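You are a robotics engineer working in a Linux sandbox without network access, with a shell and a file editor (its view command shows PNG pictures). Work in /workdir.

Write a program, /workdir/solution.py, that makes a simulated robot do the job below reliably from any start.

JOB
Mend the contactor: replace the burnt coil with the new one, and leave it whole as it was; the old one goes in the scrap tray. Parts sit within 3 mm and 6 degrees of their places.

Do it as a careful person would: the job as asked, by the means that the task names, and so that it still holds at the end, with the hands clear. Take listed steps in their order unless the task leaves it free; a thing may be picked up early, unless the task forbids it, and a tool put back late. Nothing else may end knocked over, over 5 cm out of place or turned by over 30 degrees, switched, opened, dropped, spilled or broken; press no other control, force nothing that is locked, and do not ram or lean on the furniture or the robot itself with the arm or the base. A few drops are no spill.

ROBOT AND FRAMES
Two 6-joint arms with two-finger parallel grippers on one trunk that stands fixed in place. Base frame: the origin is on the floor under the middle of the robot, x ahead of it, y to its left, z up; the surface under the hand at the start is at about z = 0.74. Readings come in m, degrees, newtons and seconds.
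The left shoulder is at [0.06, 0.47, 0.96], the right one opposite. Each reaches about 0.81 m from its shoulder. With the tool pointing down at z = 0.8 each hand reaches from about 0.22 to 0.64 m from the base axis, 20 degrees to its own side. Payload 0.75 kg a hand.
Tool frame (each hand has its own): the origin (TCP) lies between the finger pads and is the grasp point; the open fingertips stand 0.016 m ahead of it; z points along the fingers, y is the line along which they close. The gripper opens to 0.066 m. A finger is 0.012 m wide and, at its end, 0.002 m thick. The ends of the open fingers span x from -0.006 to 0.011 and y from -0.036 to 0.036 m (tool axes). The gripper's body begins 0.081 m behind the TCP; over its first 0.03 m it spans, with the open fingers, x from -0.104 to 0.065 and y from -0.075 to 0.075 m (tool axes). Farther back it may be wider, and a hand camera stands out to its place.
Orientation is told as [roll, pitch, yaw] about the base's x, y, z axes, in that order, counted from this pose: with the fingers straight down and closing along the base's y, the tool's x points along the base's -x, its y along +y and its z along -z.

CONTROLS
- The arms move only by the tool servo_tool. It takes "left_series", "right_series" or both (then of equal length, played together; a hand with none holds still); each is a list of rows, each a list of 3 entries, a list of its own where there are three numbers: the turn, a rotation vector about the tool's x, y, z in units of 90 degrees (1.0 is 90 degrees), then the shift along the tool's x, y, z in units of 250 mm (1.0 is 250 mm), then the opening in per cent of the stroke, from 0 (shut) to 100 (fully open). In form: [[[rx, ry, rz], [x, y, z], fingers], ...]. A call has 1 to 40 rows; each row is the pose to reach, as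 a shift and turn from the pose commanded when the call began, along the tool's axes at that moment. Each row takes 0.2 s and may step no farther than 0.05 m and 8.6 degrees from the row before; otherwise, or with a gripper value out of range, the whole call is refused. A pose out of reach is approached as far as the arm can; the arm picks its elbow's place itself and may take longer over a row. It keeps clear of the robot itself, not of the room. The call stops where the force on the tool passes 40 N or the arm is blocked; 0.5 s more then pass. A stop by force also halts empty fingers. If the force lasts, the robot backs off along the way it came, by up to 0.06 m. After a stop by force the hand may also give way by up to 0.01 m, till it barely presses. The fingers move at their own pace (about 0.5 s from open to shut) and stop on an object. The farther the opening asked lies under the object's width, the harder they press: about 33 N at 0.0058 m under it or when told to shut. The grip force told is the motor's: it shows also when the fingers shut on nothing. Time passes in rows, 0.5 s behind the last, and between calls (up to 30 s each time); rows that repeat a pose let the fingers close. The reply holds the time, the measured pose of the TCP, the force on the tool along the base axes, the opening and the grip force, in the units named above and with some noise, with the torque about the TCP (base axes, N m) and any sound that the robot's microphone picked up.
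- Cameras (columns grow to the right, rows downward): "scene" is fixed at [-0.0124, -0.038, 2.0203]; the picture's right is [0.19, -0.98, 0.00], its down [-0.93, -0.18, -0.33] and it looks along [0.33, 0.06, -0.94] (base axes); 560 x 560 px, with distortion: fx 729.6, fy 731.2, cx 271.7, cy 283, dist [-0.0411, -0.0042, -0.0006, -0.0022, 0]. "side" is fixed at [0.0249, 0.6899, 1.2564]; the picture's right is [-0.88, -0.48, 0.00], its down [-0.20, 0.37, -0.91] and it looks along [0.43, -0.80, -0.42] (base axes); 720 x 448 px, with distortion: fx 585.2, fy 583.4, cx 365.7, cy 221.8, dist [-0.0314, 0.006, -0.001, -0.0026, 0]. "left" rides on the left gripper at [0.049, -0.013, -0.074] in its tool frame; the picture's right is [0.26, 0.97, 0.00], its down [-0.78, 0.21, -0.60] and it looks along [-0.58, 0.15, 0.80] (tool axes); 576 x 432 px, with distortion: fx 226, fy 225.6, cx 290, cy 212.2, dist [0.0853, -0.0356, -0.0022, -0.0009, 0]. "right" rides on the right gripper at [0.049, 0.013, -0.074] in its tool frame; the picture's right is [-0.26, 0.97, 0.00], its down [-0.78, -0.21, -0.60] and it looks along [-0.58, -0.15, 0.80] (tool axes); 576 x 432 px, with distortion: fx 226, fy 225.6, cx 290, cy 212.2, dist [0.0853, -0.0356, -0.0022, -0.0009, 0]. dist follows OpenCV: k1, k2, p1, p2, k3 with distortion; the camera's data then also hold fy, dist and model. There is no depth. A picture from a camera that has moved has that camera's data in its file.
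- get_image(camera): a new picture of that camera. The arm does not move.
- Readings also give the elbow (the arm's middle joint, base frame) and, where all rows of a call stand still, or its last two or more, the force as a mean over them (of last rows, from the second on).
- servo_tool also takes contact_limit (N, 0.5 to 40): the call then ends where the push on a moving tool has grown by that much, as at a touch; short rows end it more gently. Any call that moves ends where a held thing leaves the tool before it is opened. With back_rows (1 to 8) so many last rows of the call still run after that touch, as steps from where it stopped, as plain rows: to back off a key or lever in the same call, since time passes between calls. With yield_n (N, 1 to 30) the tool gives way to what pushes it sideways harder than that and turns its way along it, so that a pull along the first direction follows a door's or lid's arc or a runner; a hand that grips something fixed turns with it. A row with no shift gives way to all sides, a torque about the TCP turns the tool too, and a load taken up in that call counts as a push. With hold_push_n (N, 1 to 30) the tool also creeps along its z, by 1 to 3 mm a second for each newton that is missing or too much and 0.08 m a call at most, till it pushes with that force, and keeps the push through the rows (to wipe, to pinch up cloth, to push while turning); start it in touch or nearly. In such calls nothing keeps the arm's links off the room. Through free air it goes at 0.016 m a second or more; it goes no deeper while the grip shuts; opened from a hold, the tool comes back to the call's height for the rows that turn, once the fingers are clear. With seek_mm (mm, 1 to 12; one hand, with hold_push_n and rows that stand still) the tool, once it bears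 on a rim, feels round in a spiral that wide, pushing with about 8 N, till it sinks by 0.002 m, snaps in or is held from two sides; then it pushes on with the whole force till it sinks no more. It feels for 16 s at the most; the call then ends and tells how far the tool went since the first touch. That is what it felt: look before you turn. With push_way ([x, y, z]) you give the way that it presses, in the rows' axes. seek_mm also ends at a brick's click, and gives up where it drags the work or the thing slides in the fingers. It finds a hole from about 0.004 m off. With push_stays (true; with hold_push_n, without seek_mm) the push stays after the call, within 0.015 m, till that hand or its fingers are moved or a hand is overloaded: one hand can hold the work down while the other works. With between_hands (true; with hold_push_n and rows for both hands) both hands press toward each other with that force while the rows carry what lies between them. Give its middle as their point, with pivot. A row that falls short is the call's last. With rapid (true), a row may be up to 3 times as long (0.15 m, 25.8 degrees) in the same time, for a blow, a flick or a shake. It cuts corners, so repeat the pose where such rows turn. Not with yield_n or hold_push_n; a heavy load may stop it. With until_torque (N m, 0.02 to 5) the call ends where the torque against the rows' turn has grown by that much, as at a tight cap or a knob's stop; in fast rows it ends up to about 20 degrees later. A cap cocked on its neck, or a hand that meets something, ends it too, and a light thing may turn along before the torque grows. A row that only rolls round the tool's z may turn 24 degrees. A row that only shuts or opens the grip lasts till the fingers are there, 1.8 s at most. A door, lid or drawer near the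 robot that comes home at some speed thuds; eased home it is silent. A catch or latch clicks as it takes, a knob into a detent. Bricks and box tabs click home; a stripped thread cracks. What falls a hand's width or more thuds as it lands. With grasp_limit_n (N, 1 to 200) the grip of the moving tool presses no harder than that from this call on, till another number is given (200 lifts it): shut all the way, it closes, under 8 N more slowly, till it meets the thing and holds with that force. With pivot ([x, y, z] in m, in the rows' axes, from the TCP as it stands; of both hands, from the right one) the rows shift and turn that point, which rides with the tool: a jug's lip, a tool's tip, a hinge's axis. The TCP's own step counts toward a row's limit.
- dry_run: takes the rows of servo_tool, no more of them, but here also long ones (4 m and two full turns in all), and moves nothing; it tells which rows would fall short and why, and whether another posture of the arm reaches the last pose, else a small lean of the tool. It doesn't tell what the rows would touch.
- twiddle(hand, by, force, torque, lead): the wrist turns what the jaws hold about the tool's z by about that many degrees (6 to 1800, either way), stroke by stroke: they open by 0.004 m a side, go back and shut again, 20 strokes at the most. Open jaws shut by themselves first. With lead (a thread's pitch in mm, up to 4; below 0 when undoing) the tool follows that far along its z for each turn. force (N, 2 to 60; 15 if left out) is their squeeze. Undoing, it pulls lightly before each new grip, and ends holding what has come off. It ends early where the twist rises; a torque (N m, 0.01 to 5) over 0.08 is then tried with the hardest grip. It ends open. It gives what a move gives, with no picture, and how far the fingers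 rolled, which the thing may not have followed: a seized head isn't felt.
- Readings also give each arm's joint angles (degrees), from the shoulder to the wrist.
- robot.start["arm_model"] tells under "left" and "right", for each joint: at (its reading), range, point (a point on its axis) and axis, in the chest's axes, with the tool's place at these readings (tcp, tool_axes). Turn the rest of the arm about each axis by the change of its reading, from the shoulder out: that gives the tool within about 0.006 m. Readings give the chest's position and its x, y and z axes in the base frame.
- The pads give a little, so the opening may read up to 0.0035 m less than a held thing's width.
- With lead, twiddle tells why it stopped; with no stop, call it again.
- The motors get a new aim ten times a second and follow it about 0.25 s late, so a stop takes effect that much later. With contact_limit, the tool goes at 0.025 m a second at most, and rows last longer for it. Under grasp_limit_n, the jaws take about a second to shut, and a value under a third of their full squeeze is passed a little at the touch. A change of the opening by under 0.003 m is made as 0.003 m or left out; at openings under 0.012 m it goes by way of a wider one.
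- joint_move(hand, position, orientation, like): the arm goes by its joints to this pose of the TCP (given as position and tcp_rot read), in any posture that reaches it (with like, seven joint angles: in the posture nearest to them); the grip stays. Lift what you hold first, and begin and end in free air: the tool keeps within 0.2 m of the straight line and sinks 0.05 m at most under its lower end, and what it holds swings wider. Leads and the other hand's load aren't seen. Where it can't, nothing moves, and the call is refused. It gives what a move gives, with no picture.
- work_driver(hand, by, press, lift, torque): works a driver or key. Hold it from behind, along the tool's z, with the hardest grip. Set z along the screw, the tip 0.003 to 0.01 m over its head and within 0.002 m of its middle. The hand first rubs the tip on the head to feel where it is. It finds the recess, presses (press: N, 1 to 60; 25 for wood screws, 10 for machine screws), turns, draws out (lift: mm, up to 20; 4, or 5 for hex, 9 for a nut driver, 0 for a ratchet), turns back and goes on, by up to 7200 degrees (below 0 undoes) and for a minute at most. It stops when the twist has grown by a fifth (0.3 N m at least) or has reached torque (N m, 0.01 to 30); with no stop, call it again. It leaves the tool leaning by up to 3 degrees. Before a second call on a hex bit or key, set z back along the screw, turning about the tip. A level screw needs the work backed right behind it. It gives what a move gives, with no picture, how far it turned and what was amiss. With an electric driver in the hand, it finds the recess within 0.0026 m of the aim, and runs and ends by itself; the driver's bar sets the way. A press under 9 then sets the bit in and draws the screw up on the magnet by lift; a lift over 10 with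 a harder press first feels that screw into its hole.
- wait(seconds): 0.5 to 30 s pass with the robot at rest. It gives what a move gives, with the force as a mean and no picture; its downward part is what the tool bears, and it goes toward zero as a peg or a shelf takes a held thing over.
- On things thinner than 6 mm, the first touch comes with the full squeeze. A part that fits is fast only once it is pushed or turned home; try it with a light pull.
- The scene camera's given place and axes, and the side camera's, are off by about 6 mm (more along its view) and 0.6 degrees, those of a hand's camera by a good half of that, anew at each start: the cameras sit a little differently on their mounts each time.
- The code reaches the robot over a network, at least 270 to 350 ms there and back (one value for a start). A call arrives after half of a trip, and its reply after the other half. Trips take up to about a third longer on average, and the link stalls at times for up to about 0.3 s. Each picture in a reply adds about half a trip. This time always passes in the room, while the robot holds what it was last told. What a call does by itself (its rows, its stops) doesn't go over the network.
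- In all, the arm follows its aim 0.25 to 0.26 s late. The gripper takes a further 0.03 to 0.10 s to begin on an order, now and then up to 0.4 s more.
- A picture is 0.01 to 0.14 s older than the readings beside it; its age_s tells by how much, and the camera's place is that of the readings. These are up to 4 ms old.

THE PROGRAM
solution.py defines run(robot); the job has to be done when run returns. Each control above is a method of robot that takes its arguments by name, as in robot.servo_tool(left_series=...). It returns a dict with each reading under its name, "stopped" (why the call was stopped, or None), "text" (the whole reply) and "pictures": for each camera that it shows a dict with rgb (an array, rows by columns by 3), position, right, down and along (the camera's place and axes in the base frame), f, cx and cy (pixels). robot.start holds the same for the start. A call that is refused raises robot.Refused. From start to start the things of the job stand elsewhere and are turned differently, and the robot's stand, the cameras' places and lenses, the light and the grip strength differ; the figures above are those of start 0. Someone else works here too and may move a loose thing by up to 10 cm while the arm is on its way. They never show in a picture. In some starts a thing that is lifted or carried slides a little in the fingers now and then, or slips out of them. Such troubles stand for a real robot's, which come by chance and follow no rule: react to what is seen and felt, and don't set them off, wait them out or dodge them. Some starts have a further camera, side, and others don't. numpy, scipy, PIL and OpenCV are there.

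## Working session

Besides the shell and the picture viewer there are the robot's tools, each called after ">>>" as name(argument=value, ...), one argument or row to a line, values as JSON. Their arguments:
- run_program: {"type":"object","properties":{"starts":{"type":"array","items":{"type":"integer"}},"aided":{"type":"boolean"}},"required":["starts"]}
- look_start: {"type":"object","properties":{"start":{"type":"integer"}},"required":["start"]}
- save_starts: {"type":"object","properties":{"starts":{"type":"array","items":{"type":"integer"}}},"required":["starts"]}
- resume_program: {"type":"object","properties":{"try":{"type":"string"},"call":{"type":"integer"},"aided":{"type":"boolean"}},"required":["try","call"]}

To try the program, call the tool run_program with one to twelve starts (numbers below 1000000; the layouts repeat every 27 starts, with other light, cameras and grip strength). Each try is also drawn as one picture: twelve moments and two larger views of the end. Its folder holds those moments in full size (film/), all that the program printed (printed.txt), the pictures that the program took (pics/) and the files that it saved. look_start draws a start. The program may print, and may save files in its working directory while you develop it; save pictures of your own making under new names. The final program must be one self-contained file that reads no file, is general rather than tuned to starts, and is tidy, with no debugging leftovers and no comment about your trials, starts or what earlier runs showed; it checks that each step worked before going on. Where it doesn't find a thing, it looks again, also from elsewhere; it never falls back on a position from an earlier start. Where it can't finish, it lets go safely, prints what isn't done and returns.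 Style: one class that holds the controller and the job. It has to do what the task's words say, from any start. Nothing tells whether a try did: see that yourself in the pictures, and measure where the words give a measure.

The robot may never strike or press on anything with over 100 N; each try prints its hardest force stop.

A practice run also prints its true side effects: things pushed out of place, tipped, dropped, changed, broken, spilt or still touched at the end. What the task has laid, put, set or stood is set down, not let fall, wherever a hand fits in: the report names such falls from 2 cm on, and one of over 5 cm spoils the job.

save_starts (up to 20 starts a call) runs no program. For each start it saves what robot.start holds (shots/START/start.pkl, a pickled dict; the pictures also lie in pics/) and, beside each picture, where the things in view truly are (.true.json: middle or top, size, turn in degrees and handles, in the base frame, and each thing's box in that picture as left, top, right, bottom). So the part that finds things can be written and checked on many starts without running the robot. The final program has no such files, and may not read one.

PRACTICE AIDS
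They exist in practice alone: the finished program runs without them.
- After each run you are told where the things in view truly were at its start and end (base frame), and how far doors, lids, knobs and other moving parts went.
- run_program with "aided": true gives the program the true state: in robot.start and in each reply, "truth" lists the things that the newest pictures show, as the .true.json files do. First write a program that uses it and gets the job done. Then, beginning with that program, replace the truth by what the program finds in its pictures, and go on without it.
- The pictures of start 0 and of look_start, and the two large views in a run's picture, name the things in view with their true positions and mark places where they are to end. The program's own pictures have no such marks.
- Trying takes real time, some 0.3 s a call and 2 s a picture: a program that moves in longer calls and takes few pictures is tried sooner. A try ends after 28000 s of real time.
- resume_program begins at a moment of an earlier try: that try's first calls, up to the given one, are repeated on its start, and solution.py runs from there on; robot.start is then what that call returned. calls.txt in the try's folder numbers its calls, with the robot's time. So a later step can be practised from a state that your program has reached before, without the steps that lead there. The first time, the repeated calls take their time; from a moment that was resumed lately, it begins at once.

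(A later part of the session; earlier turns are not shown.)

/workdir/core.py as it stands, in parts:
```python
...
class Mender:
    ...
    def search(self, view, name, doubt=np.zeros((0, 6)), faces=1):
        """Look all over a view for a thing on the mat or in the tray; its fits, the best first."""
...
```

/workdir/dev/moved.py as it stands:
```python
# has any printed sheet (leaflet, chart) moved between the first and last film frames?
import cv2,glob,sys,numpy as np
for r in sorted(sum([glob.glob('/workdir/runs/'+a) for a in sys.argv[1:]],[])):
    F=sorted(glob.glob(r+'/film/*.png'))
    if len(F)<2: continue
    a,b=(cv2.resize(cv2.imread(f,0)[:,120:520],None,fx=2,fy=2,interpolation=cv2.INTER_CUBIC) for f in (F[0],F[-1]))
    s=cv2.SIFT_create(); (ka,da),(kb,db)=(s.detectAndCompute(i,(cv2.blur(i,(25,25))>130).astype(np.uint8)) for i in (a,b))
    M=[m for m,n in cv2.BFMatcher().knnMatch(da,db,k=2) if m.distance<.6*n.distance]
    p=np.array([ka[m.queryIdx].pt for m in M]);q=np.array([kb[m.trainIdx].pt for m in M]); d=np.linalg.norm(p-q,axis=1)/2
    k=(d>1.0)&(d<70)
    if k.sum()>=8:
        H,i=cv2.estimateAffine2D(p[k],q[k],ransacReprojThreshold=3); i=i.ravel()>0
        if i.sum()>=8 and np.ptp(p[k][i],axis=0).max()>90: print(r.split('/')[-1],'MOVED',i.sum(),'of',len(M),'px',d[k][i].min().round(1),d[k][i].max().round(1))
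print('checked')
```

>>> run_program(
  starts=[270,271,272,273,274,275,276,277,278,279,280,281],
)

```text
start 270: the program ran to its end; ended at 422 s after 256 calls; force stops 0; side effects: none; picture: runs/064_start270/film.png
truly, at the start (base frame, m): new coil middle [0.405, -0.106, 0.755], turned -133.0 degrees; arc cover middle [0.45, 0.095, 0.809], turned -90.0 degrees; burnt coil middle [0.45, 0.095, 0.767], turned -90.0 degrees; scrap tray top [0.329, 0.059, 0.744], turned 97.0 degrees; scrap tray middle [0.329, 0.059, 0.755], turned 97.0 degrees; brown plug middle [0.335, -0.321, 0.746], turned -90.0 degrees; blue plug middle [0.375, -0.321, 0.746], turned -90.0 degrees; green plug middle [0.295, -0.333, 0.746], turned -90.0 degrees; black plug middle [0.415, -0.333, 0.746], turned -90.0 degrees; grey plug middle [0.255, -0.345, 0.746], turned -90.0 degrees; leaflet middle [0.699, 0.05, 0.873], turned -98.0 degrees
truly, at the end (base frame, m): new coil middle [0.45, 0.095, 0.767], turned -90.0 degrees; arc cover middle [0.45, 0.095, 0.809], turned -90.0 degrees; burnt coil middle [0.329, 0.059, 0.759], turned -54.0 degrees; scrap tray top [0.329, 0.059, 0.744], turned 97.0 degrees; green plug middle [0.295, -0.333, 0.746], turned -90.0 degrees; grey plug middle [0.255, -0.345, 0.746], turned -90.0 degrees; brown plug middle [0.335, -0.321, 0.746], turned -90.0 degrees; blue plug middle [0.375, -0.321, 0.746], turned -90.0 degrees; black plug middle [0.415, -0.333, 0.746], turned -90.0 degrees; wiring chart middle [0.749, -0.42, 0.873], turned -90.0 degrees
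  t=413 call 252 HEARD snap STOP None F=[0.3, 1.3, 22.5] w=0.0
END t 422.1 calls 256 pics 45 cpu 73

start 271: the program ran to its end; ended at 447 s after 295 calls; force stops 0; side effects: none; picture: runs/064_start271/film.png
truly, at the start (base frame, m): new coil middle [0.4, -0.048, 0.755], turned 18.0 degrees; arc cover middle [0.5, 0.195, 0.809], turned -90.0 degrees; burnt coil middle [0.5, 0.195, 0.767], turned -90.0 degrees; scrap tray top [0.505, -0.02, 0.744], turned -90.0 degrees; brown plug middle [0.385, -0.221, 0.746], turned -90.0 degrees; scrap tray middle [0.505, -0.02, 0.755], turned -90.0 degrees; green plug middle [0.345, -0.233, 0.746], turned -90.0 degrees; blue plug middle [0.425, -0.221, 0.746], turned -90.0 degrees; grey plug middle [0.305, -0.245, 0.746], turned -90.0 degrees; black plug middle [0.465, -0.233, 0.746], turned -90.0 degrees; leaflet middle [0.755, 0.154, 0.873], turned -71.0 degrees
truly, at the end (base frame, m): new coil middle [0.501, 0.195, 0.767], turned -90.0 degrees; arc cover middle [0.5, 0.195, 0.809], turned -90.0 degrees; burnt coil middle [0.504, -0.018, 0.759], turned -45.0 degrees; scrap tray top [0.505, -0.02, 0.744], turned -90.0 degrees; grey plug middle [0.305, -0.245, 0.746], turned -90.0 degrees; green plug middle [0.345, -0.233, 0.746], turned -90.0 degrees; brown plug middle [0.385, -0.221, 0.746], turned -90.0 degrees; blue plug middle [0.425, -0.221, 0.746], turned -90.0 degrees; black plug middle [0.465, -0.233, 0.746], turned -90.0 degrees
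  t=438 call 291 HEARD snap STOP None F=[-9.5, 5.0, 16.9] w=0.0
END t 446.6 calls 295 pics 53 cpu 79

start 272: the program ran to its end; ended at 392 s after 234 calls; force stops 0; side effects: none; picture: runs/064_start272/film.png
truly, at the start (base frame, m): new coil middle [0.34, 0.041, 0.755], turned -177.0 degrees; arc cover middle [0.45, 0.095, 0.809], turned -90.0 degrees; burnt coil middle [0.45, 0.095, 0.767], turned -90.0 degrees; scrap tray top [0.412, -0.08, 0.744], turned -176.0 degrees; scrap tray middle [0.412, -0.08, 0.755], turned -176.0 degrees; leaflet middle [0.636, 0.079, 0.873], turned -82.0 degrees; brown plug middle [0.335, -0.321, 0.746], turned -90.0 degrees; blue plug middle [0.375, -0.321, 0.746], turned -90.0 degrees; green plug middle [0.295, -0.333, 0.746], turned -90.0 degrees; black plug middle [0.415, -0.333, 0.746], turned -90.0 degrees; grey plug middle [0.255, -0.345, 0.746], turned -90.0 degrees
truly, at the end (base frame, m): new coil middle [0.45, 0.095, 0.767], turned -90.0 degrees; arc cover middle [0.45, 0.095, 0.809], turned -90.0 degrees; burnt coil middle [0.413, -0.08, 0.759], turned -130.0 degrees; scrap tray top [0.412, -0.08, 0.744], turned -176.0 degrees; green plug middle [0.295, -0.333, 0.746], turned -90.0 degrees; grey plug middle [0.255, -0.345, 0.746], turned -90.0 degrees; brown plug middle [0.335, -0.321, 0.746], turned -90.0 degrees; blue plug middle [0.375, -0.321, 0.746], turned -90.0 degrees; black plug middle [0.415, -0.333, 0.746], turned -90.0 degrees; wiring chart middle [0.749, -0.42, 0.873], turned -90.0 degrees
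  t=382 call 230 HEARD snap STOP None F=[12.7, -11.7, 24.9] w=0.0
END t 391.8 calls 234 pics 46 cpu 65

start 273: the program ran to its end; ended at 386 s after 228 calls; force stops 0; side effects: none; picture: runs/064_start273/film.png
truly, at the start (base frame, m): new coil middle [0.299, -0.109, 0.755], turned -146.0 degrees; arc cover middle [0.35, -0.005, 0.809], turned -90.0 degrees; burnt coil middle [0.35, -0.005, 0.767], turned -90.0 degrees; scrap tray top [0.355, -0.22, 0.744], turned -90.0 degrees; scrap tray middle [0.355, -0.22, 0.755], turned -90.0 degrees; leaflet middle [0.572, -0.047, 0.873], turned -79.0 degrees; black plug middle [0.315, -0.433, 0.746], turned -90.0 degrees; blue plug middle [0.275, -0.421, 0.746], turned -90.0 degrees; brown plug middle [0.235, -0.421, 0.746], turned -90.0 degrees; green plug middle [0.195, -0.433, 0.746], turned -90.0 degrees
truly, at the end (base frame, m): new coil middle [0.351, -0.004, 0.767], turned -90.0 degrees; arc cover middle [0.35, -0.005, 0.809], turned -90.0 degrees; burnt coil middle [0.355, -0.22, 0.759], turned -135.0 degrees; scrap tray top [0.355, -0.22, 0.744], turned -90.0 degrees; black plug middle [0.315, -0.433, 0.746], turned -90.0 degrees; blue plug middle [0.275, -0.421, 0.746], turned -90.0 degrees; brown plug middle [0.235, -0.421, 0.746], turned -90.0 degrees; green plug middle [0.195, -0.433, 0.746], turned -90.0 degrees; grey plug middle [0.155, -0.445, 0.746], turned -90.0 degrees; scrap tray middle [0.355, -0.22, 0.755], turned -90.0 degrees; wiring chart middle [0.649, -0.52, 0.873], turned -90.0 degrees
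  t=376 call 224 HEARD snap STOP None F=[0.0, 2.1, 21.8] w=0.0
END t 385.6 calls 228 pics 42 cpu 62

start 274: the program ran to its end; ended at 459 s after 269 calls; force stops 0; side effects: none; picture: runs/064_start274/film.png
truly, at the start (base frame, m): new coil middle [0.329, 0.031, 0.755], turned 119.0 degrees; arc cover middle [0.45, 0.095, 0.809], turned -90.0 degrees; burnt coil middle [0.45, 0.095, 0.767], turned -90.0 degrees; scrap tray top [0.455, -0.12, 0.744], turned -90.0 degrees; scrap tray middle [0.455, -0.12, 0.755], turned -90.0 degrees; brown plug middle [0.335, -0.321, 0.746], turned -90.0 degrees; blue plug middle [0.375, -0.321, 0.746], turned -90.0 degrees; green plug middle [0.295, -0.333, 0.746], turned -90.0 degrees; black plug middle [0.415, -0.333, 0.746], turned -90.0 degrees; grey plug middle [0.255, -0.345, 0.746], turned -90.0 degrees; leaflet middle [0.654, 0.085, 0.873], turned -92.0 degrees
truly, at the end (base frame, m): new coil middle [0.451, 0.095, 0.767], turned -90.0 degrees; arc cover middle [0.45, 0.095, 0.809], turned -90.0 degrees; burnt coil middle [0.455, -0.12, 0.759], turned 135.0 degrees; scrap tray top [0.455, -0.12, 0.744], turned -90.0 degrees; green plug middle [0.295, -0.333, 0.746], turned -90.0 degrees; grey plug middle [0.255, -0.345, 0.746], turned -90.0 degrees; brown plug middle [0.335, -0.321, 0.746], turned -90.0 degrees; blue plug middle [0.375, -0.321, 0.746], turned -90.0 degrees; black plug middle [0.415, -0.333, 0.746], turned -90.0 degrees; scrap tray middle [0.455, -0.12, 0.755], turned -90.0 degrees; wiring chart middle [0.749, -0.42, 0.873], turned -90.0 degrees
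  t=449 call 265 HEARD snap STOP None F=[7.3, -5.5, 21.9] w=0.0
END t 458.4 calls 269 pics 49 cpu 72

start 275: the program ran to its end; ended at 396 s after 243 calls; force stops 0; side effects: none; picture: runs/064_start275/film.png
truly, at the start (base frame, m): new coil middle [0.353, 0.118, 0.755], turned -172.0 degrees; arc cover middle [0.45, 0.045, 0.809], turned -90.0 degrees; burnt coil middle [0.45, 0.045, 0.767], turned -90.0 degrees; scrap tray top [0.455, -0.17, 0.744], turned -90.0 degrees; leaflet middle [0.695, 0.024, 0.873], turned -76.0 degrees; scrap tray middle [0.455, -0.17, 0.755], turned -90.0 degrees; brown plug middle [0.335, -0.371, 0.746], turned -90.0 degrees; green plug middle [0.295, -0.383, 0.746], turned -90.0 degrees; blue plug middle [0.375, -0.371, 0.746], turned -90.0 degrees; grey plug middle [0.255, -0.395, 0.746], turned -90.0 degrees
truly, at the end (base frame, m): new coil middle [0.451, 0.044, 0.767], turned -90.0 degrees; arc cover middle [0.45, 0.045, 0.809], turned -90.0 degrees; burnt coil middle [0.456, -0.171, 0.759], turned 119.0 degrees; scrap tray top [0.455, -0.17, 0.744], turned -90.0 degrees; green plug middle [0.295, -0.383, 0.746], turned -90.0 degrees; brown plug middle [0.335, -0.371, 0.746], turned -90.0 degrees; grey plug middle [0.255, -0.395, 0.746], turned -90.0 degrees; blue plug middle [0.375, -0.371, 0.746], turned -90.0 degrees; black plug middle [0.415, -0.383, 0.746], turned -90.0 degrees; scrap tray middle [0.455, -0.17, 0.755], turned -90.0 degrees; wiring chart middle [0.749, -0.47, 0.873], turned -90.0 degrees
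  t=387 call 239 HEARD snap STOP None F=[-1.3, 2.0, 20.3] w=0.0
END t 396.2 calls 243 pics 45 cpu 72

start 276: the program ran to its end; ended at 428 s after 253 calls; force stops 0; side effects: none; picture: runs/064_start276/film.png
truly, at the start (base frame, m): new coil middle [0.476, 0.073, 0.755], turned 66.0 degrees; arc cover middle [0.35, 0.045, 0.809], turned -90.0 degrees; burnt coil middle [0.35, 0.045, 0.767], turned -90.0 degrees; scrap tray top [0.355, -0.17, 0.744], turned -90.0 degrees; scrap tray middle [0.355, -0.17, 0.755], turned -90.0 degrees; leaflet middle [0.63, -0.017, 0.873], turned -92.0 degrees; blue plug middle [0.275, -0.371, 0.746], turned -90.0 degrees; brown plug middle [0.235, -0.371, 0.746], turned -90.0 degrees; black plug middle [0.315, -0.383, 0.746], turned -90.0 degrees; green plug middle [0.195, -0.383, 0.746], turned -90.0 degrees
truly, at the end (base frame, m): new coil middle [0.351, 0.044, 0.767], turned -90.0 degrees; arc cover middle [0.35, 0.045, 0.809], turned -90.0 degrees; burnt coil middle [0.356, -0.171, 0.759], turned -105.0 degrees; scrap tray top [0.355, -0.169, 0.744], turned -90.0 degrees; black plug middle [0.315, -0.383, 0.746], turned -90.0 degrees; blue plug middle [0.275, -0.371, 0.746], turned -90.0 degrees; brown plug middle [0.235, -0.371, 0.746], turned -90.0 degrees; green plug middle [0.195, -0.383, 0.746], turned -90.0 degrees; wiring chart middle [0.649, -0.47, 0.873], turned -90.0 degrees; scrap tray middle [0.355, -0.169, 0.755], turned -90.0 degrees
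  t=418 call 249 HEARD snap STOP None F=[4.9, -7.4, 24.4] w=0.0
END t 427.4 calls 253 pics 47 cpu 65

start 277: the program ran to its end; ended at 382 s after 239 calls; force stops 0; side effects: none; picture: runs/064_start277/film.png
truly, at the start (base frame, m): new coil middle [0.491, 0.188, 0.755], turned 89.0 degrees; arc cover middle [0.4, 0.145, 0.809], turned -90.0 degrees; burnt coil middle [0.4, 0.145, 0.767], turned -90.0 degrees; scrap tray top [0.405, -0.07, 0.744], turned -90.0 degrees; scrap tray middle [0.405, -0.07, 0.755], turned -90.0 degrees; brown plug middle [0.285, -0.271, 0.746], turned -90.0 degrees; blue plug middle [0.325, -0.271, 0.746], turned -90.0 degrees; leaflet middle [0.676, 0.123, 0.873], turned -103.0 degrees; green plug middle [0.245, -0.283, 0.746], turned -90.0 degrees; black plug middle [0.365, -0.283, 0.746], turned -90.0 degrees; grey plug middle [0.205, -0.295, 0.746], turned -90.0 degrees
truly, at the end (base frame, m): new coil middle [0.4, 0.145, 0.767], turned -90.0 degrees; arc cover middle [0.4, 0.145, 0.809], turned -90.0 degrees; burnt coil middle [0.405, -0.069, 0.759], turned -135.0 degrees; scrap tray top [0.405, -0.069, 0.744], turned -90.0 degrees; black plug middle [0.365, -0.283, 0.746], turned -90.0 degrees; blue plug middle [0.325, -0.271, 0.746], turned -90.0 degrees; brown plug middle [0.285, -0.271, 0.746], turned -90.0 degrees; green plug middle [0.245, -0.283, 0.746], turned -90.0 degrees; grey plug middle [0.205, -0.295, 0.746], turned -90.0 degrees; wiring chart middle [0.699, -0.37, 0.873], turned -90.0 degrees
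  t=373 call 235 HEARD snap STOP None F=[1.0, -1.3, 23.1] w=0.0
END t 381.8 calls 239 pics 46 cpu 66

start 278: the program ran to its end; ended at 451 s after 271 calls; force stops 0; side effects: none; picture: runs/064_start278/film.png
truly, at the start (base frame, m): new coil middle [0.314, -0.069, 0.755], turned 100.0 degrees; arc cover middle [0.4, 0.045, 0.809], turned -90.0 degrees; burnt coil middle [0.4, 0.045, 0.767], turned -90.0 degrees; scrap tray top [0.405, -0.17, 0.744], turned -90.0 degrees; scrap tray middle [0.405, -0.17, 0.755], turned -90.0 degrees; blue plug middle [0.325, -0.371, 0.746], turned -90.0 degrees; black plug middle [0.365, -0.383, 0.746], turned -90.0 degrees; brown plug middle [0.285, -0.371, 0.746], turned -90.0 degrees; green plug middle [0.245, -0.383, 0.746], turned -90.0 degrees; grey plug middle [0.205, -0.395, 0.746], turned -90.0 degrees; leaflet middle [0.717, 0.089, 0.873], turned -89.0 degrees
truly, at the end (base frame, m): new coil middle [0.4, 0.044, 0.767], turned -90.0 degrees; arc cover middle [0.4, 0.045, 0.809], turned -90.0 degrees; burnt coil middle [0.403, -0.169, 0.759], turned -180.0 degrees; scrap tray top [0.405, -0.17, 0.744], turned -90.0 degrees; black plug middle [0.365, -0.383, 0.746], turned -90.0 degrees; blue plug middle [0.325, -0.371, 0.746], turned -90.0 degrees; brown plug middle [0.285, -0.371, 0.746], turned -90.0 degrees; green plug middle [0.245, -0.383, 0.746], turned -90.0 degrees; grey plug middle [0.205, -0.395, 0.746], turned -90.0 degrees; scrap tray middle [0.405, -0.17, 0.755], turned -90.0 degrees; wiring chart middle [0.699, -0.47, 0.873], turned -90.0 degrees
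  t=441 call 267 HEARD snap STOP None F=[5.8, -6.0, 26.7] w=0.0
END t 450.5 calls 271 pics 49 cpu 75

start 279: the program ran to its end; ended at 471 s after 264 calls; force stops 0; side effects: none; picture: runs/064_start279/film.png
truly, at the start (base frame, m): new coil middle [0.291, -0.033, 0.755], turned -134.0 degrees; arc cover middle [0.45, 0.095, 0.809], turned -90.0 degrees; burnt coil middle [0.45, 0.095, 0.767], turned -90.0 degrees; scrap tray top [0.319, -0.144, 0.744], turned -1.0 degrees; scrap tray middle [0.319, -0.144, 0.755], turned -1.0 degrees; brown plug middle [0.335, -0.321, 0.746], turned -90.0 degrees; green plug middle [0.295, -0.333, 0.746], turned -90.0 degrees; blue plug middle [0.375, -0.321, 0.746], turned -90.0 degrees; grey plug middle [0.255, -0.345, 0.746], turned -90.0 degrees; leaflet middle [0.643, 0.019, 0.873], turned -90.0 degrees; black plug middle [0.415, -0.333, 0.746], turned -90.0 degrees
truly, at the end (base frame, m): new coil middle [0.45, 0.096, 0.767], turned -90.0 degrees; arc cover middle [0.45, 0.095, 0.809], turned -90.0 degrees; burnt coil middle [0.32, -0.144, 0.759], turned -121.0 degrees; scrap tray top [0.319, -0.143, 0.744], turned -1.0 degrees; green plug middle [0.295, -0.333, 0.746], turned -90.0 degrees; grey plug middle [0.255, -0.345, 0.746], turned -90.0 degrees; brown plug middle [0.335, -0.321, 0.746], turned -90.0 degrees; blue plug middle [0.375, -0.321, 0.746], turned -90.0 degrees; black plug middle [0.415, -0.333, 0.746], turned -90.0 degrees; scrap tray middle [0.319, -0.143, 0.755], turned -1.0 degrees; wiring chart middle [0.749, -0.42, 0.873], turned -90.0 degrees
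Trouble: the carrier is not where it was expected.
  t=462 call 260 HEARD snap STOP None F=[7.9, -5.9, 23.5] w=0.0
END t 471.2 calls 264 pics 52 cpu 86

start 280: the program ran to its end; ended at 454 s after 266 calls; force stops 0; side effects: none; picture: runs/064_start280/film.png
truly, at the start (base frame, m): new coil middle [0.329, 0.025, 0.755], turned 70.0 degrees; arc cover middle [0.5, 0.145, 0.809], turned -90.0 degrees; burnt coil middle [0.5, 0.145, 0.767], turned -90.0 degrees; scrap tray top [0.487, 0.009, 0.744], turned -84.0 degrees; scrap tray middle [0.487, 0.009, 0.755], turned -84.0 degrees; brown plug middle [0.385, -0.271, 0.746], turned -90.0 degrees; green plug middle [0.345, -0.283, 0.746], turned -90.0 degrees; blue plug middle [0.425, -0.271, 0.746], turned -90.0 degrees; grey plug middle [0.305, -0.295, 0.746], turned -90.0 degrees; black plug middle [0.465, -0.283, 0.746], turned -90.0 degrees
truly, at the end (base frame, m): new coil middle [0.501, 0.144, 0.767], turned -90.0 degrees; arc cover middle [0.5, 0.145, 0.809], turned -90.0 degrees; burnt coil middle [0.491, 0.01, 0.759], turned -40.0 degrees; scrap tray top [0.487, 0.009, 0.744], turned -84.0 degrees; grey plug middle [0.305, -0.295, 0.746], turned -90.0 degrees; green plug middle [0.345, -0.283, 0.746], turned -90.0 degrees; brown plug middle [0.385, -0.271, 0.746], turned -90.0 degrees; blue plug middle [0.425, -0.271, 0.746], turned -90.0 degrees; black plug middle [0.465, -0.283, 0.746], turned -90.0 degrees
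Trouble: the armature left the fingers.
  t=445 call 262 HEARD snap STOP None F=[0.9, 0.2, 25.7] w=0.0
END t 454.2 calls 266 pics 48 cpu 82

start 281: the program ran to its end; ended at 491 s after 290 calls; force stops 0; side effects: none; picture: runs/064_start281/film.png
truly, at the start (base frame, m): new coil middle [0.322, -0.048, 0.755], turned 125.0 degrees; arc cover middle [0.5, 0.095, 0.809], turned -90.0 degrees; burnt coil middle [0.5, 0.095, 0.767], turned -90.0 degrees; scrap tray top [0.493, -0.067, 0.744], turned -106.0 degrees; scrap tray middle [0.493, -0.067, 0.755], turned -106.0 degrees; brown plug middle [0.385, -0.321, 0.746], turned -90.0 degrees; green plug middle [0.345, -0.333, 0.746], turned -90.0 degrees; blue plug middle [0.425, -0.321, 0.746], turned -90.0 degrees; grey plug middle [0.305, -0.345, 0.746], turned -90.0 degrees; black plug middle [0.465, -0.333, 0.746], turned -90.0 degrees
truly, at the end (base frame, m): new coil middle [0.5, 0.096, 0.767], turned -90.0 degrees; arc cover middle [0.5, 0.095, 0.809], turned -90.0 degrees; burnt coil middle [0.493, -0.066, 0.759], turned -46.0 degrees; scrap tray top [0.493, -0.067, 0.744], turned -106.0 degrees; grey plug middle [0.305, -0.345, 0.746], turned -90.0 degrees; green plug middle [0.345, -0.333, 0.746], turned -90.0 degrees; brown plug middle [0.385, -0.321, 0.746], turned -90.0 degrees; blue plug middle [0.425, -0.321, 0.746], turned -90.0 degrees; black plug middle [0.465, -0.333, 0.746], turned -90.0 degrees
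  t=480 call 286 HEARD snap STOP None F=[-5.6, 5.1, 22.5] w=0.0
END t 490.5 calls 290 pics 53 cpu 78
```

```bash
cd /workdir; python3 dev/moved.py '064*'; cp -r src src_v064; python3 - <<'EOF'
import ast,re,collections
src=open('core.py').read(); t=ast.parse(src)
names=collections.Counter(re.findall(r'[A-Za-z_]\w*',src))
defs=[n.name for n in ast.walk(t) if isinstance(n,(ast.FunctionDef,ast.ClassDef))]
for n in t.body:
    if isinstance(n,ast.Assign):
        defs+=[x.id for tg in n.targets for x in ast.walk(tg) if isinstance(x,ast.Name)]
print('unused:',[d for d in defs if names[d]<2])
for f in ast.walk(t):
    if isinstance(f,ast.FunctionDef):
        st={x.id for x in ast.walk(f) if isinstance(x,ast.Name) and isinstance(x.ctx,ast.Store)}|{a.arg for a in f.args.args}
        ld={x.id for x in ast.walk(f) if isinstance(x,ast.Name) and isinstance(x.ctx,ast.Load)}
        u=st-ld-{'_','self'}
        if u: print(f.name,u)
print(max(len(l) for l in src.splitlines()), [l for l in src.splitlines() if re.search(r'print\(|open\(|truth|start [0-9]',l)])
EOF
grep -c "grip moved" runs/064*/log.txt | tr '\n' ' '; grep -h "sunk False" runs/064*/log.txt
```

```text
checked
unused: ['run', '__init__']
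108 ['                print(f"Trouble: {trouble}.")', '            print("Not done:", ", ".join(f"{name} to {where}" for name, where in undone))']
runs/064_start270/log.txt:2 runs/064_start271/log.txt:3 runs/064_start272/log.txt:0 runs/064_start273/log.txt:0 runs/064_start274/log.txt:2 runs/064_start275/log.txt:1 runs/064_start276/log.txt:0 runs/064_start277/log.txt:3 runs/064_start278/log.txt:2 runs/064_start279/log.txt:1 runs/064_start280/log.txt:4 runs/064_start281/log.txt:0 
```

>>> run_program(
  starts=[282,283,284,285,286,287,288,289,290,291,292,293],
)

```text
start 282: the program ran to its end; ended at 354 s after 221 calls; force stops 0; side effects: none; picture: runs/065_start282/film.png
truly, at the start (base frame, m): new coil middle [0.332, -0.021, 0.755], turned 150.0 degrees; arc cover middle [0.45, 0.195, 0.809], turned -90.0 degrees; burnt coil middle [0.45, 0.195, 0.767], turned -90.0 degrees; scrap tray top [0.325, 0.156, 0.744], turned 11.0 degrees; brown plug middle [0.335, -0.221, 0.746], turned -90.0 degrees; scrap tray middle [0.325, 0.156, 0.755], turned 11.0 degrees; blue plug middle [0.375, -0.221, 0.746], turned -90.0 degrees; green plug middle [0.295, -0.233, 0.746], turned -90.0 degrees; black plug middle [0.415, -0.233, 0.746], turned -90.0 degrees; grey plug middle [0.255, -0.245, 0.746], turned -90.0 degrees; leaflet middle [0.632, 0.168, 0.873], turned -85.0 degrees
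truly, at the end (base frame, m): new coil middle [0.451, 0.194, 0.767], turned -90.0 degrees; arc cover middle [0.45, 0.195, 0.809], turned -90.0 degrees; burnt coil middle [0.323, 0.157, 0.759], turned -49.0 degrees; scrap tray top [0.325, 0.156, 0.744], turned 11.0 degrees; grey plug middle [0.255, -0.245, 0.746], turned -90.0 degrees; green plug middle [0.295, -0.233, 0.746], turned -90.0 degrees; brown plug middle [0.335, -0.221, 0.746], turned -90.0 degrees; black plug middle [0.415, -0.233, 0.746], turned -90.0 degrees; blue plug middle [0.375, -0.221, 0.746], turned -90.0 degrees; scrap tray middle [0.325, 0.156, 0.755], turned 11.0 degrees
  t=345 call 217 HEARD snap STOP None F=[0.7, -2.2, 21.2] w=0.0
END t 354.1 calls 221 pics 43 cpu 55

start 283: the program ran to its end; ended at 410 s after 244 calls; force stops 0; side effects: none; picture: runs/065_start283/film.png
truly, at the start (base frame, m): new coil middle [0.414, 0.008, 0.755], turned 75.0 degrees; arc cover middle [0.55, 0.195, 0.809], turned -90.0 degrees; burnt coil middle [0.55, 0.195, 0.767], turned -90.0 degrees; scrap tray top [0.542, 0.047, 0.744], turned 68.0 degrees; grey plug middle [0.355, -0.245, 0.746], turned -90.0 degrees; green plug middle [0.395, -0.233, 0.746], turned -90.0 degrees; brown plug middle [0.435, -0.221, 0.746], turned -90.0 degrees; blue plug middle [0.475, -0.221, 0.746], turned -90.0 degrees; scrap tray middle [0.542, 0.047, 0.755], turned 68.0 degrees; black plug middle [0.515, -0.233, 0.746], turned -90.0 degrees
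truly, at the end (base frame, m): new coil middle [0.55, 0.195, 0.767], turned -91.0 degrees; arc cover middle [0.55, 0.195, 0.809], turned -90.0 degrees; burnt coil middle [0.54, 0.046, 0.759], turned -21.0 degrees; scrap tray top [0.542, 0.047, 0.744], turned 68.0 degrees; grey plug middle [0.355, -0.245, 0.746], turned -90.0 degrees; green plug middle [0.395, -0.233, 0.746], turned -90.0 degrees; brown plug middle [0.435, -0.221, 0.746], turned -90.0 degrees; blue plug middle [0.475, -0.221, 0.746], turned -90.0 degrees; black plug middle [0.515, -0.233, 0.746], turned -90.0 degrees
  t=401 call 240 HEARD snap STOP None F=[-9.2, 6.8, 19.4] w=0.0
END t 410.1 calls 244 pics 45 cpu 60

start 284: the program ran to its end; ended at 425 s after 265 calls; force stops 0; side effects: none; picture: runs/065_start284/film.png
truly, at the start (base frame, m): new coil middle [0.324, -0.018, 0.755], turned 28.0 degrees; arc cover middle [0.45, 0.145, 0.809], turned -90.0 degrees; burnt coil middle [0.45, 0.145, 0.767], turned -90.0 degrees; scrap tray top [0.455, -0.07, 0.744], turned -90.0 degrees; scrap tray middle [0.455, -0.07, 0.755], turned -90.0 degrees; brown plug middle [0.335, -0.271, 0.746], turned -90.0 degrees; blue plug middle [0.375, -0.271, 0.746], turned -90.0 degrees; green plug middle [0.295, -0.283, 0.746], turned -90.0 degrees; black plug middle [0.415, -0.283, 0.746], turned -90.0 degrees; grey plug middle [0.255, -0.295, 0.746], turned -90.0 degrees; leaflet middle [0.684, 0.131, 0.873], turned -95.0 degrees
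truly, at the end (base frame, m): new coil middle [0.451, 0.144, 0.767], turned -90.0 degrees; arc cover middle [0.45, 0.145, 0.809], turned -90.0 degrees; burnt coil middle [0.458, -0.074, 0.759], turned -165.0 degrees; scrap tray top [0.455, -0.07, 0.744], turned -90.0 degrees; green plug middle [0.295, -0.283, 0.746], turned -90.0 degrees; grey plug middle [0.255, -0.295, 0.746], turned -90.0 degrees; brown plug middle [0.335, -0.271, 0.746], turned -90.0 degrees; blue plug middle [0.375, -0.271, 0.746], turned -90.0 degrees; black plug middle [0.415, -0.283, 0.746], turned -90.0 degrees
  t=415 call 261 HEARD snap STOP None F=[-1.3, -1.3, 23.8] w=0.0
END t 424.4 calls 265 pics 48 cpu 65

start 285: the program ran to its end; ended at 448 s after 276 calls; force stops 0; side effects: none; picture: runs/065_start285/film.png
truly, at the start (base frame, m): new coil middle [0.357, -0.118, 0.755], turned 119.0 degrees; arc cover middle [0.45, 0.045, 0.809], turned -90.0 degrees; burnt coil middle [0.45, 0.045, 0.767], turned -90.0 degrees; scrap tray top [0.331, 0.011, 0.744], turned 87.0 degrees; scrap tray middle [0.331, 0.011, 0.755], turned 87.0 degrees; brown plug middle [0.335, -0.371, 0.746], turned -90.0 degrees; blue plug middle [0.375, -0.371, 0.746], turned -90.0 degrees; green plug middle [0.295, -0.383, 0.746], turned -90.0 degrees; black plug middle [0.415, -0.383, 0.746], turned -90.0 degrees; grey plug middle [0.255, -0.395, 0.746], turned -90.0 degrees
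truly, at the end (base frame, m): new coil middle [0.451, 0.044, 0.767], turned -90.0 degrees; arc cover middle [0.45, 0.045, 0.809], turned -90.0 degrees; burnt coil middle [0.332, 0.01, 0.759], turned -62.0 degrees; scrap tray top [0.331, 0.011, 0.744], turned 87.0 degrees; green plug middle [0.295, -0.383, 0.746], turned -90.0 degrees; grey plug middle [0.255, -0.395, 0.746], turned -90.0 degrees; brown plug middle [0.335, -0.371, 0.746], turned -90.0 degrees; blue plug middle [0.375, -0.371, 0.746], turned -90.0 degrees; black plug middle [0.415, -0.383, 0.746], turned -90.0 degrees
  t=438 call 272 HEARD snap STOP None F=[-3.8, 5.9, 20.0] w=0.0
END t 447.7 calls 276 pics 48 cpu 70

start 286: the program ran to its end; ended at 662 s after 365 calls; force stops 1, the hardest at 40 N; side effects: none; picture: runs/065_start286/film.png
truly, at the start (base frame, m): new coil middle [0.314, -0.221, 0.755], turned 91.0 degrees; arc cover middle [0.4, 0.045, 0.809], turned -90.0 degrees; burnt coil middle [0.4, 0.045, 0.767], turned -90.0 degrees; scrap tray top [0.373, -0.114, 0.744], turned -84.0 degrees; scrap tray middle [0.373, -0.114, 0.755], turned -84.0 degrees; blue plug middle [0.325, -0.371, 0.746], turned -90.0 degrees; black plug middle [0.365, -0.383, 0.746], turned -90.0 degrees; brown plug middle [0.285, -0.371, 0.746], turned -90.0 degrees; green plug middle [0.245, -0.383, 0.746], turned -90.0 degrees; leaflet middle [0.672, 0.016, 0.873], turned -89.0 degrees; grey plug middle [0.205, -0.395, 0.746], turned -90.0 degrees
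truly, at the end (base frame, m): new coil middle [0.4, 0.046, 0.767], turned -90.0 degrees; arc cover middle [0.4, 0.045, 0.809], turned -90.0 degrees; burnt coil middle [0.369, -0.112, 0.759], turned -175.0 degrees; scrap tray top [0.373, -0.114, 0.744], turned -84.0 degrees; blue plug middle [0.325, -0.371, 0.746], turned -90.0 degrees; black plug middle [0.365, -0.383, 0.746], turned -90.0 degrees; brown plug middle [0.285, -0.371, 0.746], turned -90.0 degrees; green plug middle [0.245, -0.383, 0.746], turned -90.0 degrees; grey plug middle [0.205, -0.395, 0.746], turned -90.0 degrees; wiring chart middle [0.699, -0.47, 0.873], turned -90.0 degrees; scrap tray middle [0.373, -0.114, 0.755], turned -84.0 degrees
Trouble: the armature left the fingers.
Trouble: stopped in row 3 (right hand): the force on the tool passed its limit at 40 N (th
Trouble: the armature left the fingers.
Trouble: stopped in row 1 (left hand): the held thing left the tool; the commanded pose is
  t=652 call 361 HEARD snap STOP None F=[6.3, -5.4, 22.9] w=0.0
END t 661.7 calls 365 pics 62 cpu 100

start 287: the program ran to its end; ended at 347 s after 217 calls; force stops 0; side effects: none; picture: runs/065_start287/film.png
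truly, at the start (base frame, m): new coil middle [0.333, 0.179, 0.755], turned -134.0 degrees; arc cover middle [0.45, 0.195, 0.809], turned -90.0 degrees; burnt coil middle [0.45, 0.195, 0.767], turned -90.0 degrees; scrap tray top [0.343, -0.031, 0.744], turned 131.0 degrees; scrap tray middle [0.343, -0.031, 0.755], turned 131.0 degrees; brown plug middle [0.335, -0.221, 0.746], turned -90.0 degrees; blue plug middle [0.375, -0.221, 0.746], turned -90.0 degrees; green plug middle [0.295, -0.233, 0.746], turned -90.0 degrees; black plug middle [0.415, -0.233, 0.746], turned -90.0 degrees; grey plug middle [0.255, -0.245, 0.746], turned -90.0 degrees; leaflet middle [0.65, 0.141, 0.873], turned -80.0 degrees
truly, at the end (base frame, m): new coil middle [0.45, 0.195, 0.767], turned -90.0 degrees; arc cover middle [0.45, 0.195, 0.809], turned -90.0 degrees; burnt coil middle [0.343, -0.031, 0.759], turned -64.0 degrees; scrap tray top [0.343, -0.031, 0.744], turned 131.0 degrees; grey plug middle [0.255, -0.245, 0.746], turned -90.0 degrees; green plug middle [0.295, -0.233, 0.746], turned -90.0 degrees; brown plug middle [0.335, -0.221, 0.746], turned -90.0 degrees; black plug middle [0.415, -0.233, 0.746], turned -90.0 degrees; blue plug middle [0.375, -0.221, 0.746], turned -90.0 degrees
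  t=337 call 213 HEARD snap STOP None F=[-2.7, 4.7, 23.3] w=0.0
END t 347.0 calls 217 pics 44 cpu 55

start 288: the program ran to its end; ended at 430 s after 266 calls; force stops 0; side effects: none; picture: runs/065_start288/film.png
truly, at the start (base frame, m): new coil middle [0.321, 0.001, 0.755], turned -28.0 degrees; arc cover middle [0.5, 0.145, 0.809], turned -90.0 degrees; burnt coil middle [0.5, 0.145, 0.767], turned -90.0 degrees; scrap tray top [0.505, -0.07, 0.744], turned -90.0 degrees; scrap tray middle [0.505, -0.07, 0.755], turned -90.0 degrees; brown plug middle [0.385, -0.271, 0.746], turned -90.0 degrees; blue plug middle [0.425, -0.271, 0.746], turned -90.0 degrees; green plug middle [0.345, -0.283, 0.746], turned -90.0 degrees; grey plug middle [0.305, -0.295, 0.746], turned -90.0 degrees; black plug middle [0.465, -0.283, 0.746], turned -90.0 degrees; leaflet middle [0.737, 0.201, 0.873], turned -86.0 degrees
truly, at the end (base frame, m): new coil middle [0.501, 0.145, 0.767], turned -90.0 degrees; arc cover middle [0.5, 0.145, 0.809], turned -90.0 degrees; burnt coil middle [0.504, -0.07, 0.759], turned -45.0 degrees; scrap tray top [0.505, -0.07, 0.744], turned -90.0 degrees; grey plug middle [0.305, -0.295, 0.746], turned -90.0 degrees; green plug middle [0.345, -0.283, 0.746], turned -90.0 degrees; brown plug middle [0.385, -0.271, 0.746], turned -90.0 degrees; blue plug middle [0.425, -0.271, 0.746], turned -90.0 degrees; black plug middle [0.465, -0.283, 0.746], turned -90.0 degrees
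  t=421 call 262 HEARD snap STOP None F=[-15.2, 11.4, 20.0] w=0.0
END t 429.8 calls 266 pics 47 cpu 65

start 289: the program ran to its end; ended at 420 s after 245 calls; force stops 0; side effects: none; picture: runs/065_start289/film.png
truly, at the start (base frame, m): new coil middle [0.475, 0.024, 0.755], turned -57.0 degrees; arc cover middle [0.35, 0.045, 0.809], turned -90.0 degrees; burnt coil middle [0.35, 0.045, 0.767], turned -90.0 degrees; scrap tray top [0.357, -0.1, 0.744], turned 73.0 degrees; scrap tray middle [0.357, -0.1, 0.755], turned 73.0 degrees; blue plug middle [0.275, -0.371, 0.746], turned -90.0 degrees; black plug middle [0.315, -0.383, 0.746], turned -90.0 degrees; brown plug middle [0.235, -0.371, 0.746], turned -90.0 degrees; green plug middle [0.195, -0.383, 0.746], turned -90.0 degrees; leaflet middle [0.661, 0.042, 0.873], turned -95.0 degrees
truly, at the end (base frame, m): new coil middle [0.35, 0.044, 0.767], turned -90.0 degrees; arc cover middle [0.35, 0.045, 0.809], turned -90.0 degrees; burnt coil middle [0.357, -0.1, 0.759], turned -122.0 degrees; scrap tray top [0.357, -0.1, 0.744], turned 73.0 degrees; black plug middle [0.315, -0.383, 0.746], turned -90.0 degrees; blue plug middle [0.275, -0.371, 0.746], turned -90.0 degrees; brown plug middle [0.235, -0.371, 0.746], turned -90.0 degrees; green plug middle [0.195, -0.383, 0.746], turned -90.0 degrees; grey plug middle [0.155, -0.395, 0.746], turned -90.0 degrees; wiring chart middle [0.649, -0.47, 0.873], turned -90.0 degrees; scrap tray middle [0.357, -0.1, 0.755], turned 73.0 degrees
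Trouble: the armature is not where it was expected.
  t=410 call 241 HEARD snap STOP None F=[-3.9, 5.9, 19.4] w=0.0
END t 419.6 calls 245 pics 47 cpu 69

start 290: the program ran to its end; ended at 448 s after 274 calls; force stops 0; side effects: none; picture: runs/065_start290/film.png
truly, at the start (base frame, m): new coil middle [0.286, -0.177, 0.755], turned 88.0 degrees; arc cover middle [0.45, 0.045, 0.809], turned -90.0 degrees; burnt coil middle [0.45, 0.045, 0.767], turned -90.0 degrees; scrap tray top [0.455, -0.17, 0.744], turned -90.0 degrees; scrap tray middle [0.455, -0.17, 0.755], turned -90.0 degrees; brown plug middle [0.335, -0.371, 0.746], turned -90.0 degrees; blue plug middle [0.375, -0.371, 0.746], turned -90.0 degrees; green plug middle [0.295, -0.383, 0.746], turned -90.0 degrees; grey plug middle [0.255, -0.395, 0.746], turned -90.0 degrees; black plug middle [0.415, -0.383, 0.746], turned -90.0 degrees; leaflet middle [0.714, 0.009, 0.873], turned -98.0 degrees
truly, at the end (base frame, m): new coil middle [0.45, 0.045, 0.767], turned -90.0 degrees; arc cover middle [0.45, 0.045, 0.809], turned -90.0 degrees; burnt coil middle [0.455, -0.171, 0.759], turned -150.0 degrees; scrap tray top [0.455, -0.17, 0.744], turned -90.0 degrees; green plug middle [0.295, -0.383, 0.746], turned -90.0 degrees; brown plug middle [0.335, -0.371, 0.746], turned -90.0 degrees; grey plug middle [0.255, -0.395, 0.746], turned -90.0 degrees; blue plug middle [0.375, -0.371, 0.746], turned -90.0 degrees; black plug middle [0.415, -0.383, 0.746], turned -90.0 degrees; scrap tray middle [0.455, -0.17, 0.755], turned -90.0 degrees; wiring chart middle [0.749, -0.47, 0.873], turned -90.0 degrees
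  t=438 call 270 HEARD snap STOP None F=[-5.5, 4.4, 18.2] w=0.0
END t 447.4 calls 274 pics 49 cpu 71

start 291: the program ran to its end; ended at 585 s after 327 calls; force stops 0; side effects: none; picture: runs/065_start291/film.png
truly, at the start (base frame, m): new coil middle [0.34, -0.053, 0.755], turned 102.0 degrees; arc cover middle [0.45, 0.045, 0.809], turned -90.0 degrees; burnt coil middle [0.45, 0.045, 0.767], turned -90.0 degrees; scrap tray top [0.455, -0.17, 0.744], turned -90.0 degrees; scrap tray middle [0.455, -0.17, 0.755], turned -90.0 degrees; brown plug middle [0.335, -0.371, 0.746], turned -90.0 degrees; blue plug middle [0.375, -0.371, 0.746], turned -90.0 degrees; green plug middle [0.295, -0.383, 0.746], turned -90.0 degrees; black plug middle [0.415, -0.383, 0.746], turned -90.0 degrees; grey plug middle [0.255, -0.395, 0.746], turned -90.0 degrees; leaflet middle [0.652, 0.026, 0.873], turned -93.0 degrees
truly, at the end (base frame, m): new coil middle [0.451, 0.044, 0.767], turned -90.0 degrees; arc cover middle [0.45, 0.045, 0.809], turned -90.0 degrees; burnt coil middle [0.456, -0.169, 0.759], turned 165.0 degrees; scrap tray top [0.455, -0.17, 0.744], turned -90.0 degrees; green plug middle [0.295, -0.383, 0.746], turned -90.0 degrees; grey plug middle [0.255, -0.395, 0.746], turned -90.0 degrees; brown plug middle [0.335, -0.371, 0.746], turned -90.0 degrees; blue plug middle [0.375, -0.371, 0.746], turned -90.0 degrees; black plug middle [0.415, -0.383, 0.746], turned -90.0 degrees; scrap tray middle [0.455, -0.17, 0.755], turned -90.0 degrees
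Trouble: the burnt coil is not where it was expected.
Trouble: the armature left the fingers.
  t=576 call 323 HEARD snap STOP None F=[4.6, -0.9, 22.0] w=0.0
END t 585.1 calls 327 pics 60 cpu 102

start 292: the program ran to its end; ended at 537 s after 311 calls; force stops 0; side effects: none; picture: runs/065_start292/film.png
truly, at the start (base frame, m): new coil middle [0.557, -0.105, 0.755], turned -175.0 degrees; arc cover middle [0.4, 0.045, 0.809], turned -90.0 degrees; burnt coil middle [0.4, 0.045, 0.767], turned -90.0 degrees; scrap tray top [0.374, -0.089, 0.744], turned -89.0 degrees; scrap tray middle [0.374, -0.089, 0.755], turned -89.0 degrees; blue plug middle [0.325, -0.371, 0.746], turned -90.0 degrees; brown plug middle [0.285, -0.371, 0.746], turned -90.0 degrees; black plug middle [0.365, -0.383, 0.746], turned -90.0 degrees; green plug middle [0.245, -0.383, 0.746], turned -90.0 degrees; grey plug middle [0.205, -0.395, 0.746], turned -90.0 degrees
truly, at the end (base frame, m): new coil middle [0.401, 0.046, 0.767], turned -90.0 degrees; arc cover middle [0.4, 0.045, 0.809], turned -90.0 degrees; burnt coil middle [0.375, -0.087, 0.759], turned -89.0 degrees; scrap tray top [0.374, -0.089, 0.744], turned -89.0 degrees; black plug middle [0.365, -0.383, 0.746], turned -90.0 degrees; blue plug middle [0.325, -0.371, 0.746], turned -90.0 degrees; brown plug middle [0.285, -0.371, 0.746], turned -90.0 degrees; green plug middle [0.245, -0.383, 0.746], turned -90.0 degrees; grey plug middle [0.205, -0.395, 0.746], turned -90.0 degrees; wiring chart middle [0.699, -0.47, 0.873], turned -90.0 degrees
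Trouble: the new coil left the fingers.
Trouble: the new coil left the fingers.
  t=527 call 307 HEARD snap STOP None F=[2.0, -3.8, 23.1] w=0.0
END t 536.4 calls 311 pics 55 cpu 90

start 293: the program ran to its end; ended at 401 s after 252 calls; force stops 0; side effects: none; picture: runs/065_start293/film.png
truly, at the start (base frame, m): new coil middle [0.315, 0.1, 0.755], turned 16.0 degrees; arc cover middle [0.45, 0.145, 0.809], turned -90.0 degrees; burnt coil middle [0.45, 0.145, 0.767], turned -90.0 degrees; scrap tray top [0.455, -0.07, 0.744], turned -90.0 degrees; scrap tray middle [0.455, -0.07, 0.755], turned -90.0 degrees; brown plug middle [0.335, -0.271, 0.746], turned -90.0 degrees; blue plug middle [0.375, -0.271, 0.746], turned -90.0 degrees; green plug middle [0.295, -0.283, 0.746], turned -90.0 degrees; black plug middle [0.415, -0.283, 0.746], turned -90.0 degrees; grey plug middle [0.255, -0.295, 0.746], turned -90.0 degrees; leaflet middle [0.671, 0.192, 0.873], turned -92.0 degrees
truly, at the end (base frame, m): new coil middle [0.451, 0.144, 0.767], turned -90.0 degrees; arc cover middle [0.45, 0.145, 0.809], turned -90.0 degrees; burnt coil middle [0.455, -0.069, 0.759], turned -135.0 degrees; scrap tray top [0.455, -0.07, 0.744], turned -90.0 degrees; green plug middle [0.295, -0.283, 0.746], turned -90.0 degrees; grey plug middle [0.255, -0.295, 0.746], turned -90.0 degrees; brown plug middle [0.335, -0.271, 0.746], turned -90.0 degrees; blue plug middle [0.375, -0.271, 0.746], turned -90.0 degrees; black plug middle [0.415, -0.283, 0.746], turned -90.0 degrees; leaflet middle [0.671, 0.192, 0.873], turned -92.0 degrees; wiring chart middle [0.749, -0.37, 0.873], turned -90.0 degrees
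  t=392 call 248 HEARD snap STOP None F=[3.5, -0.9, 25.7] w=0.0
END t 401.0 calls 252 pics 46 cpu 61
```

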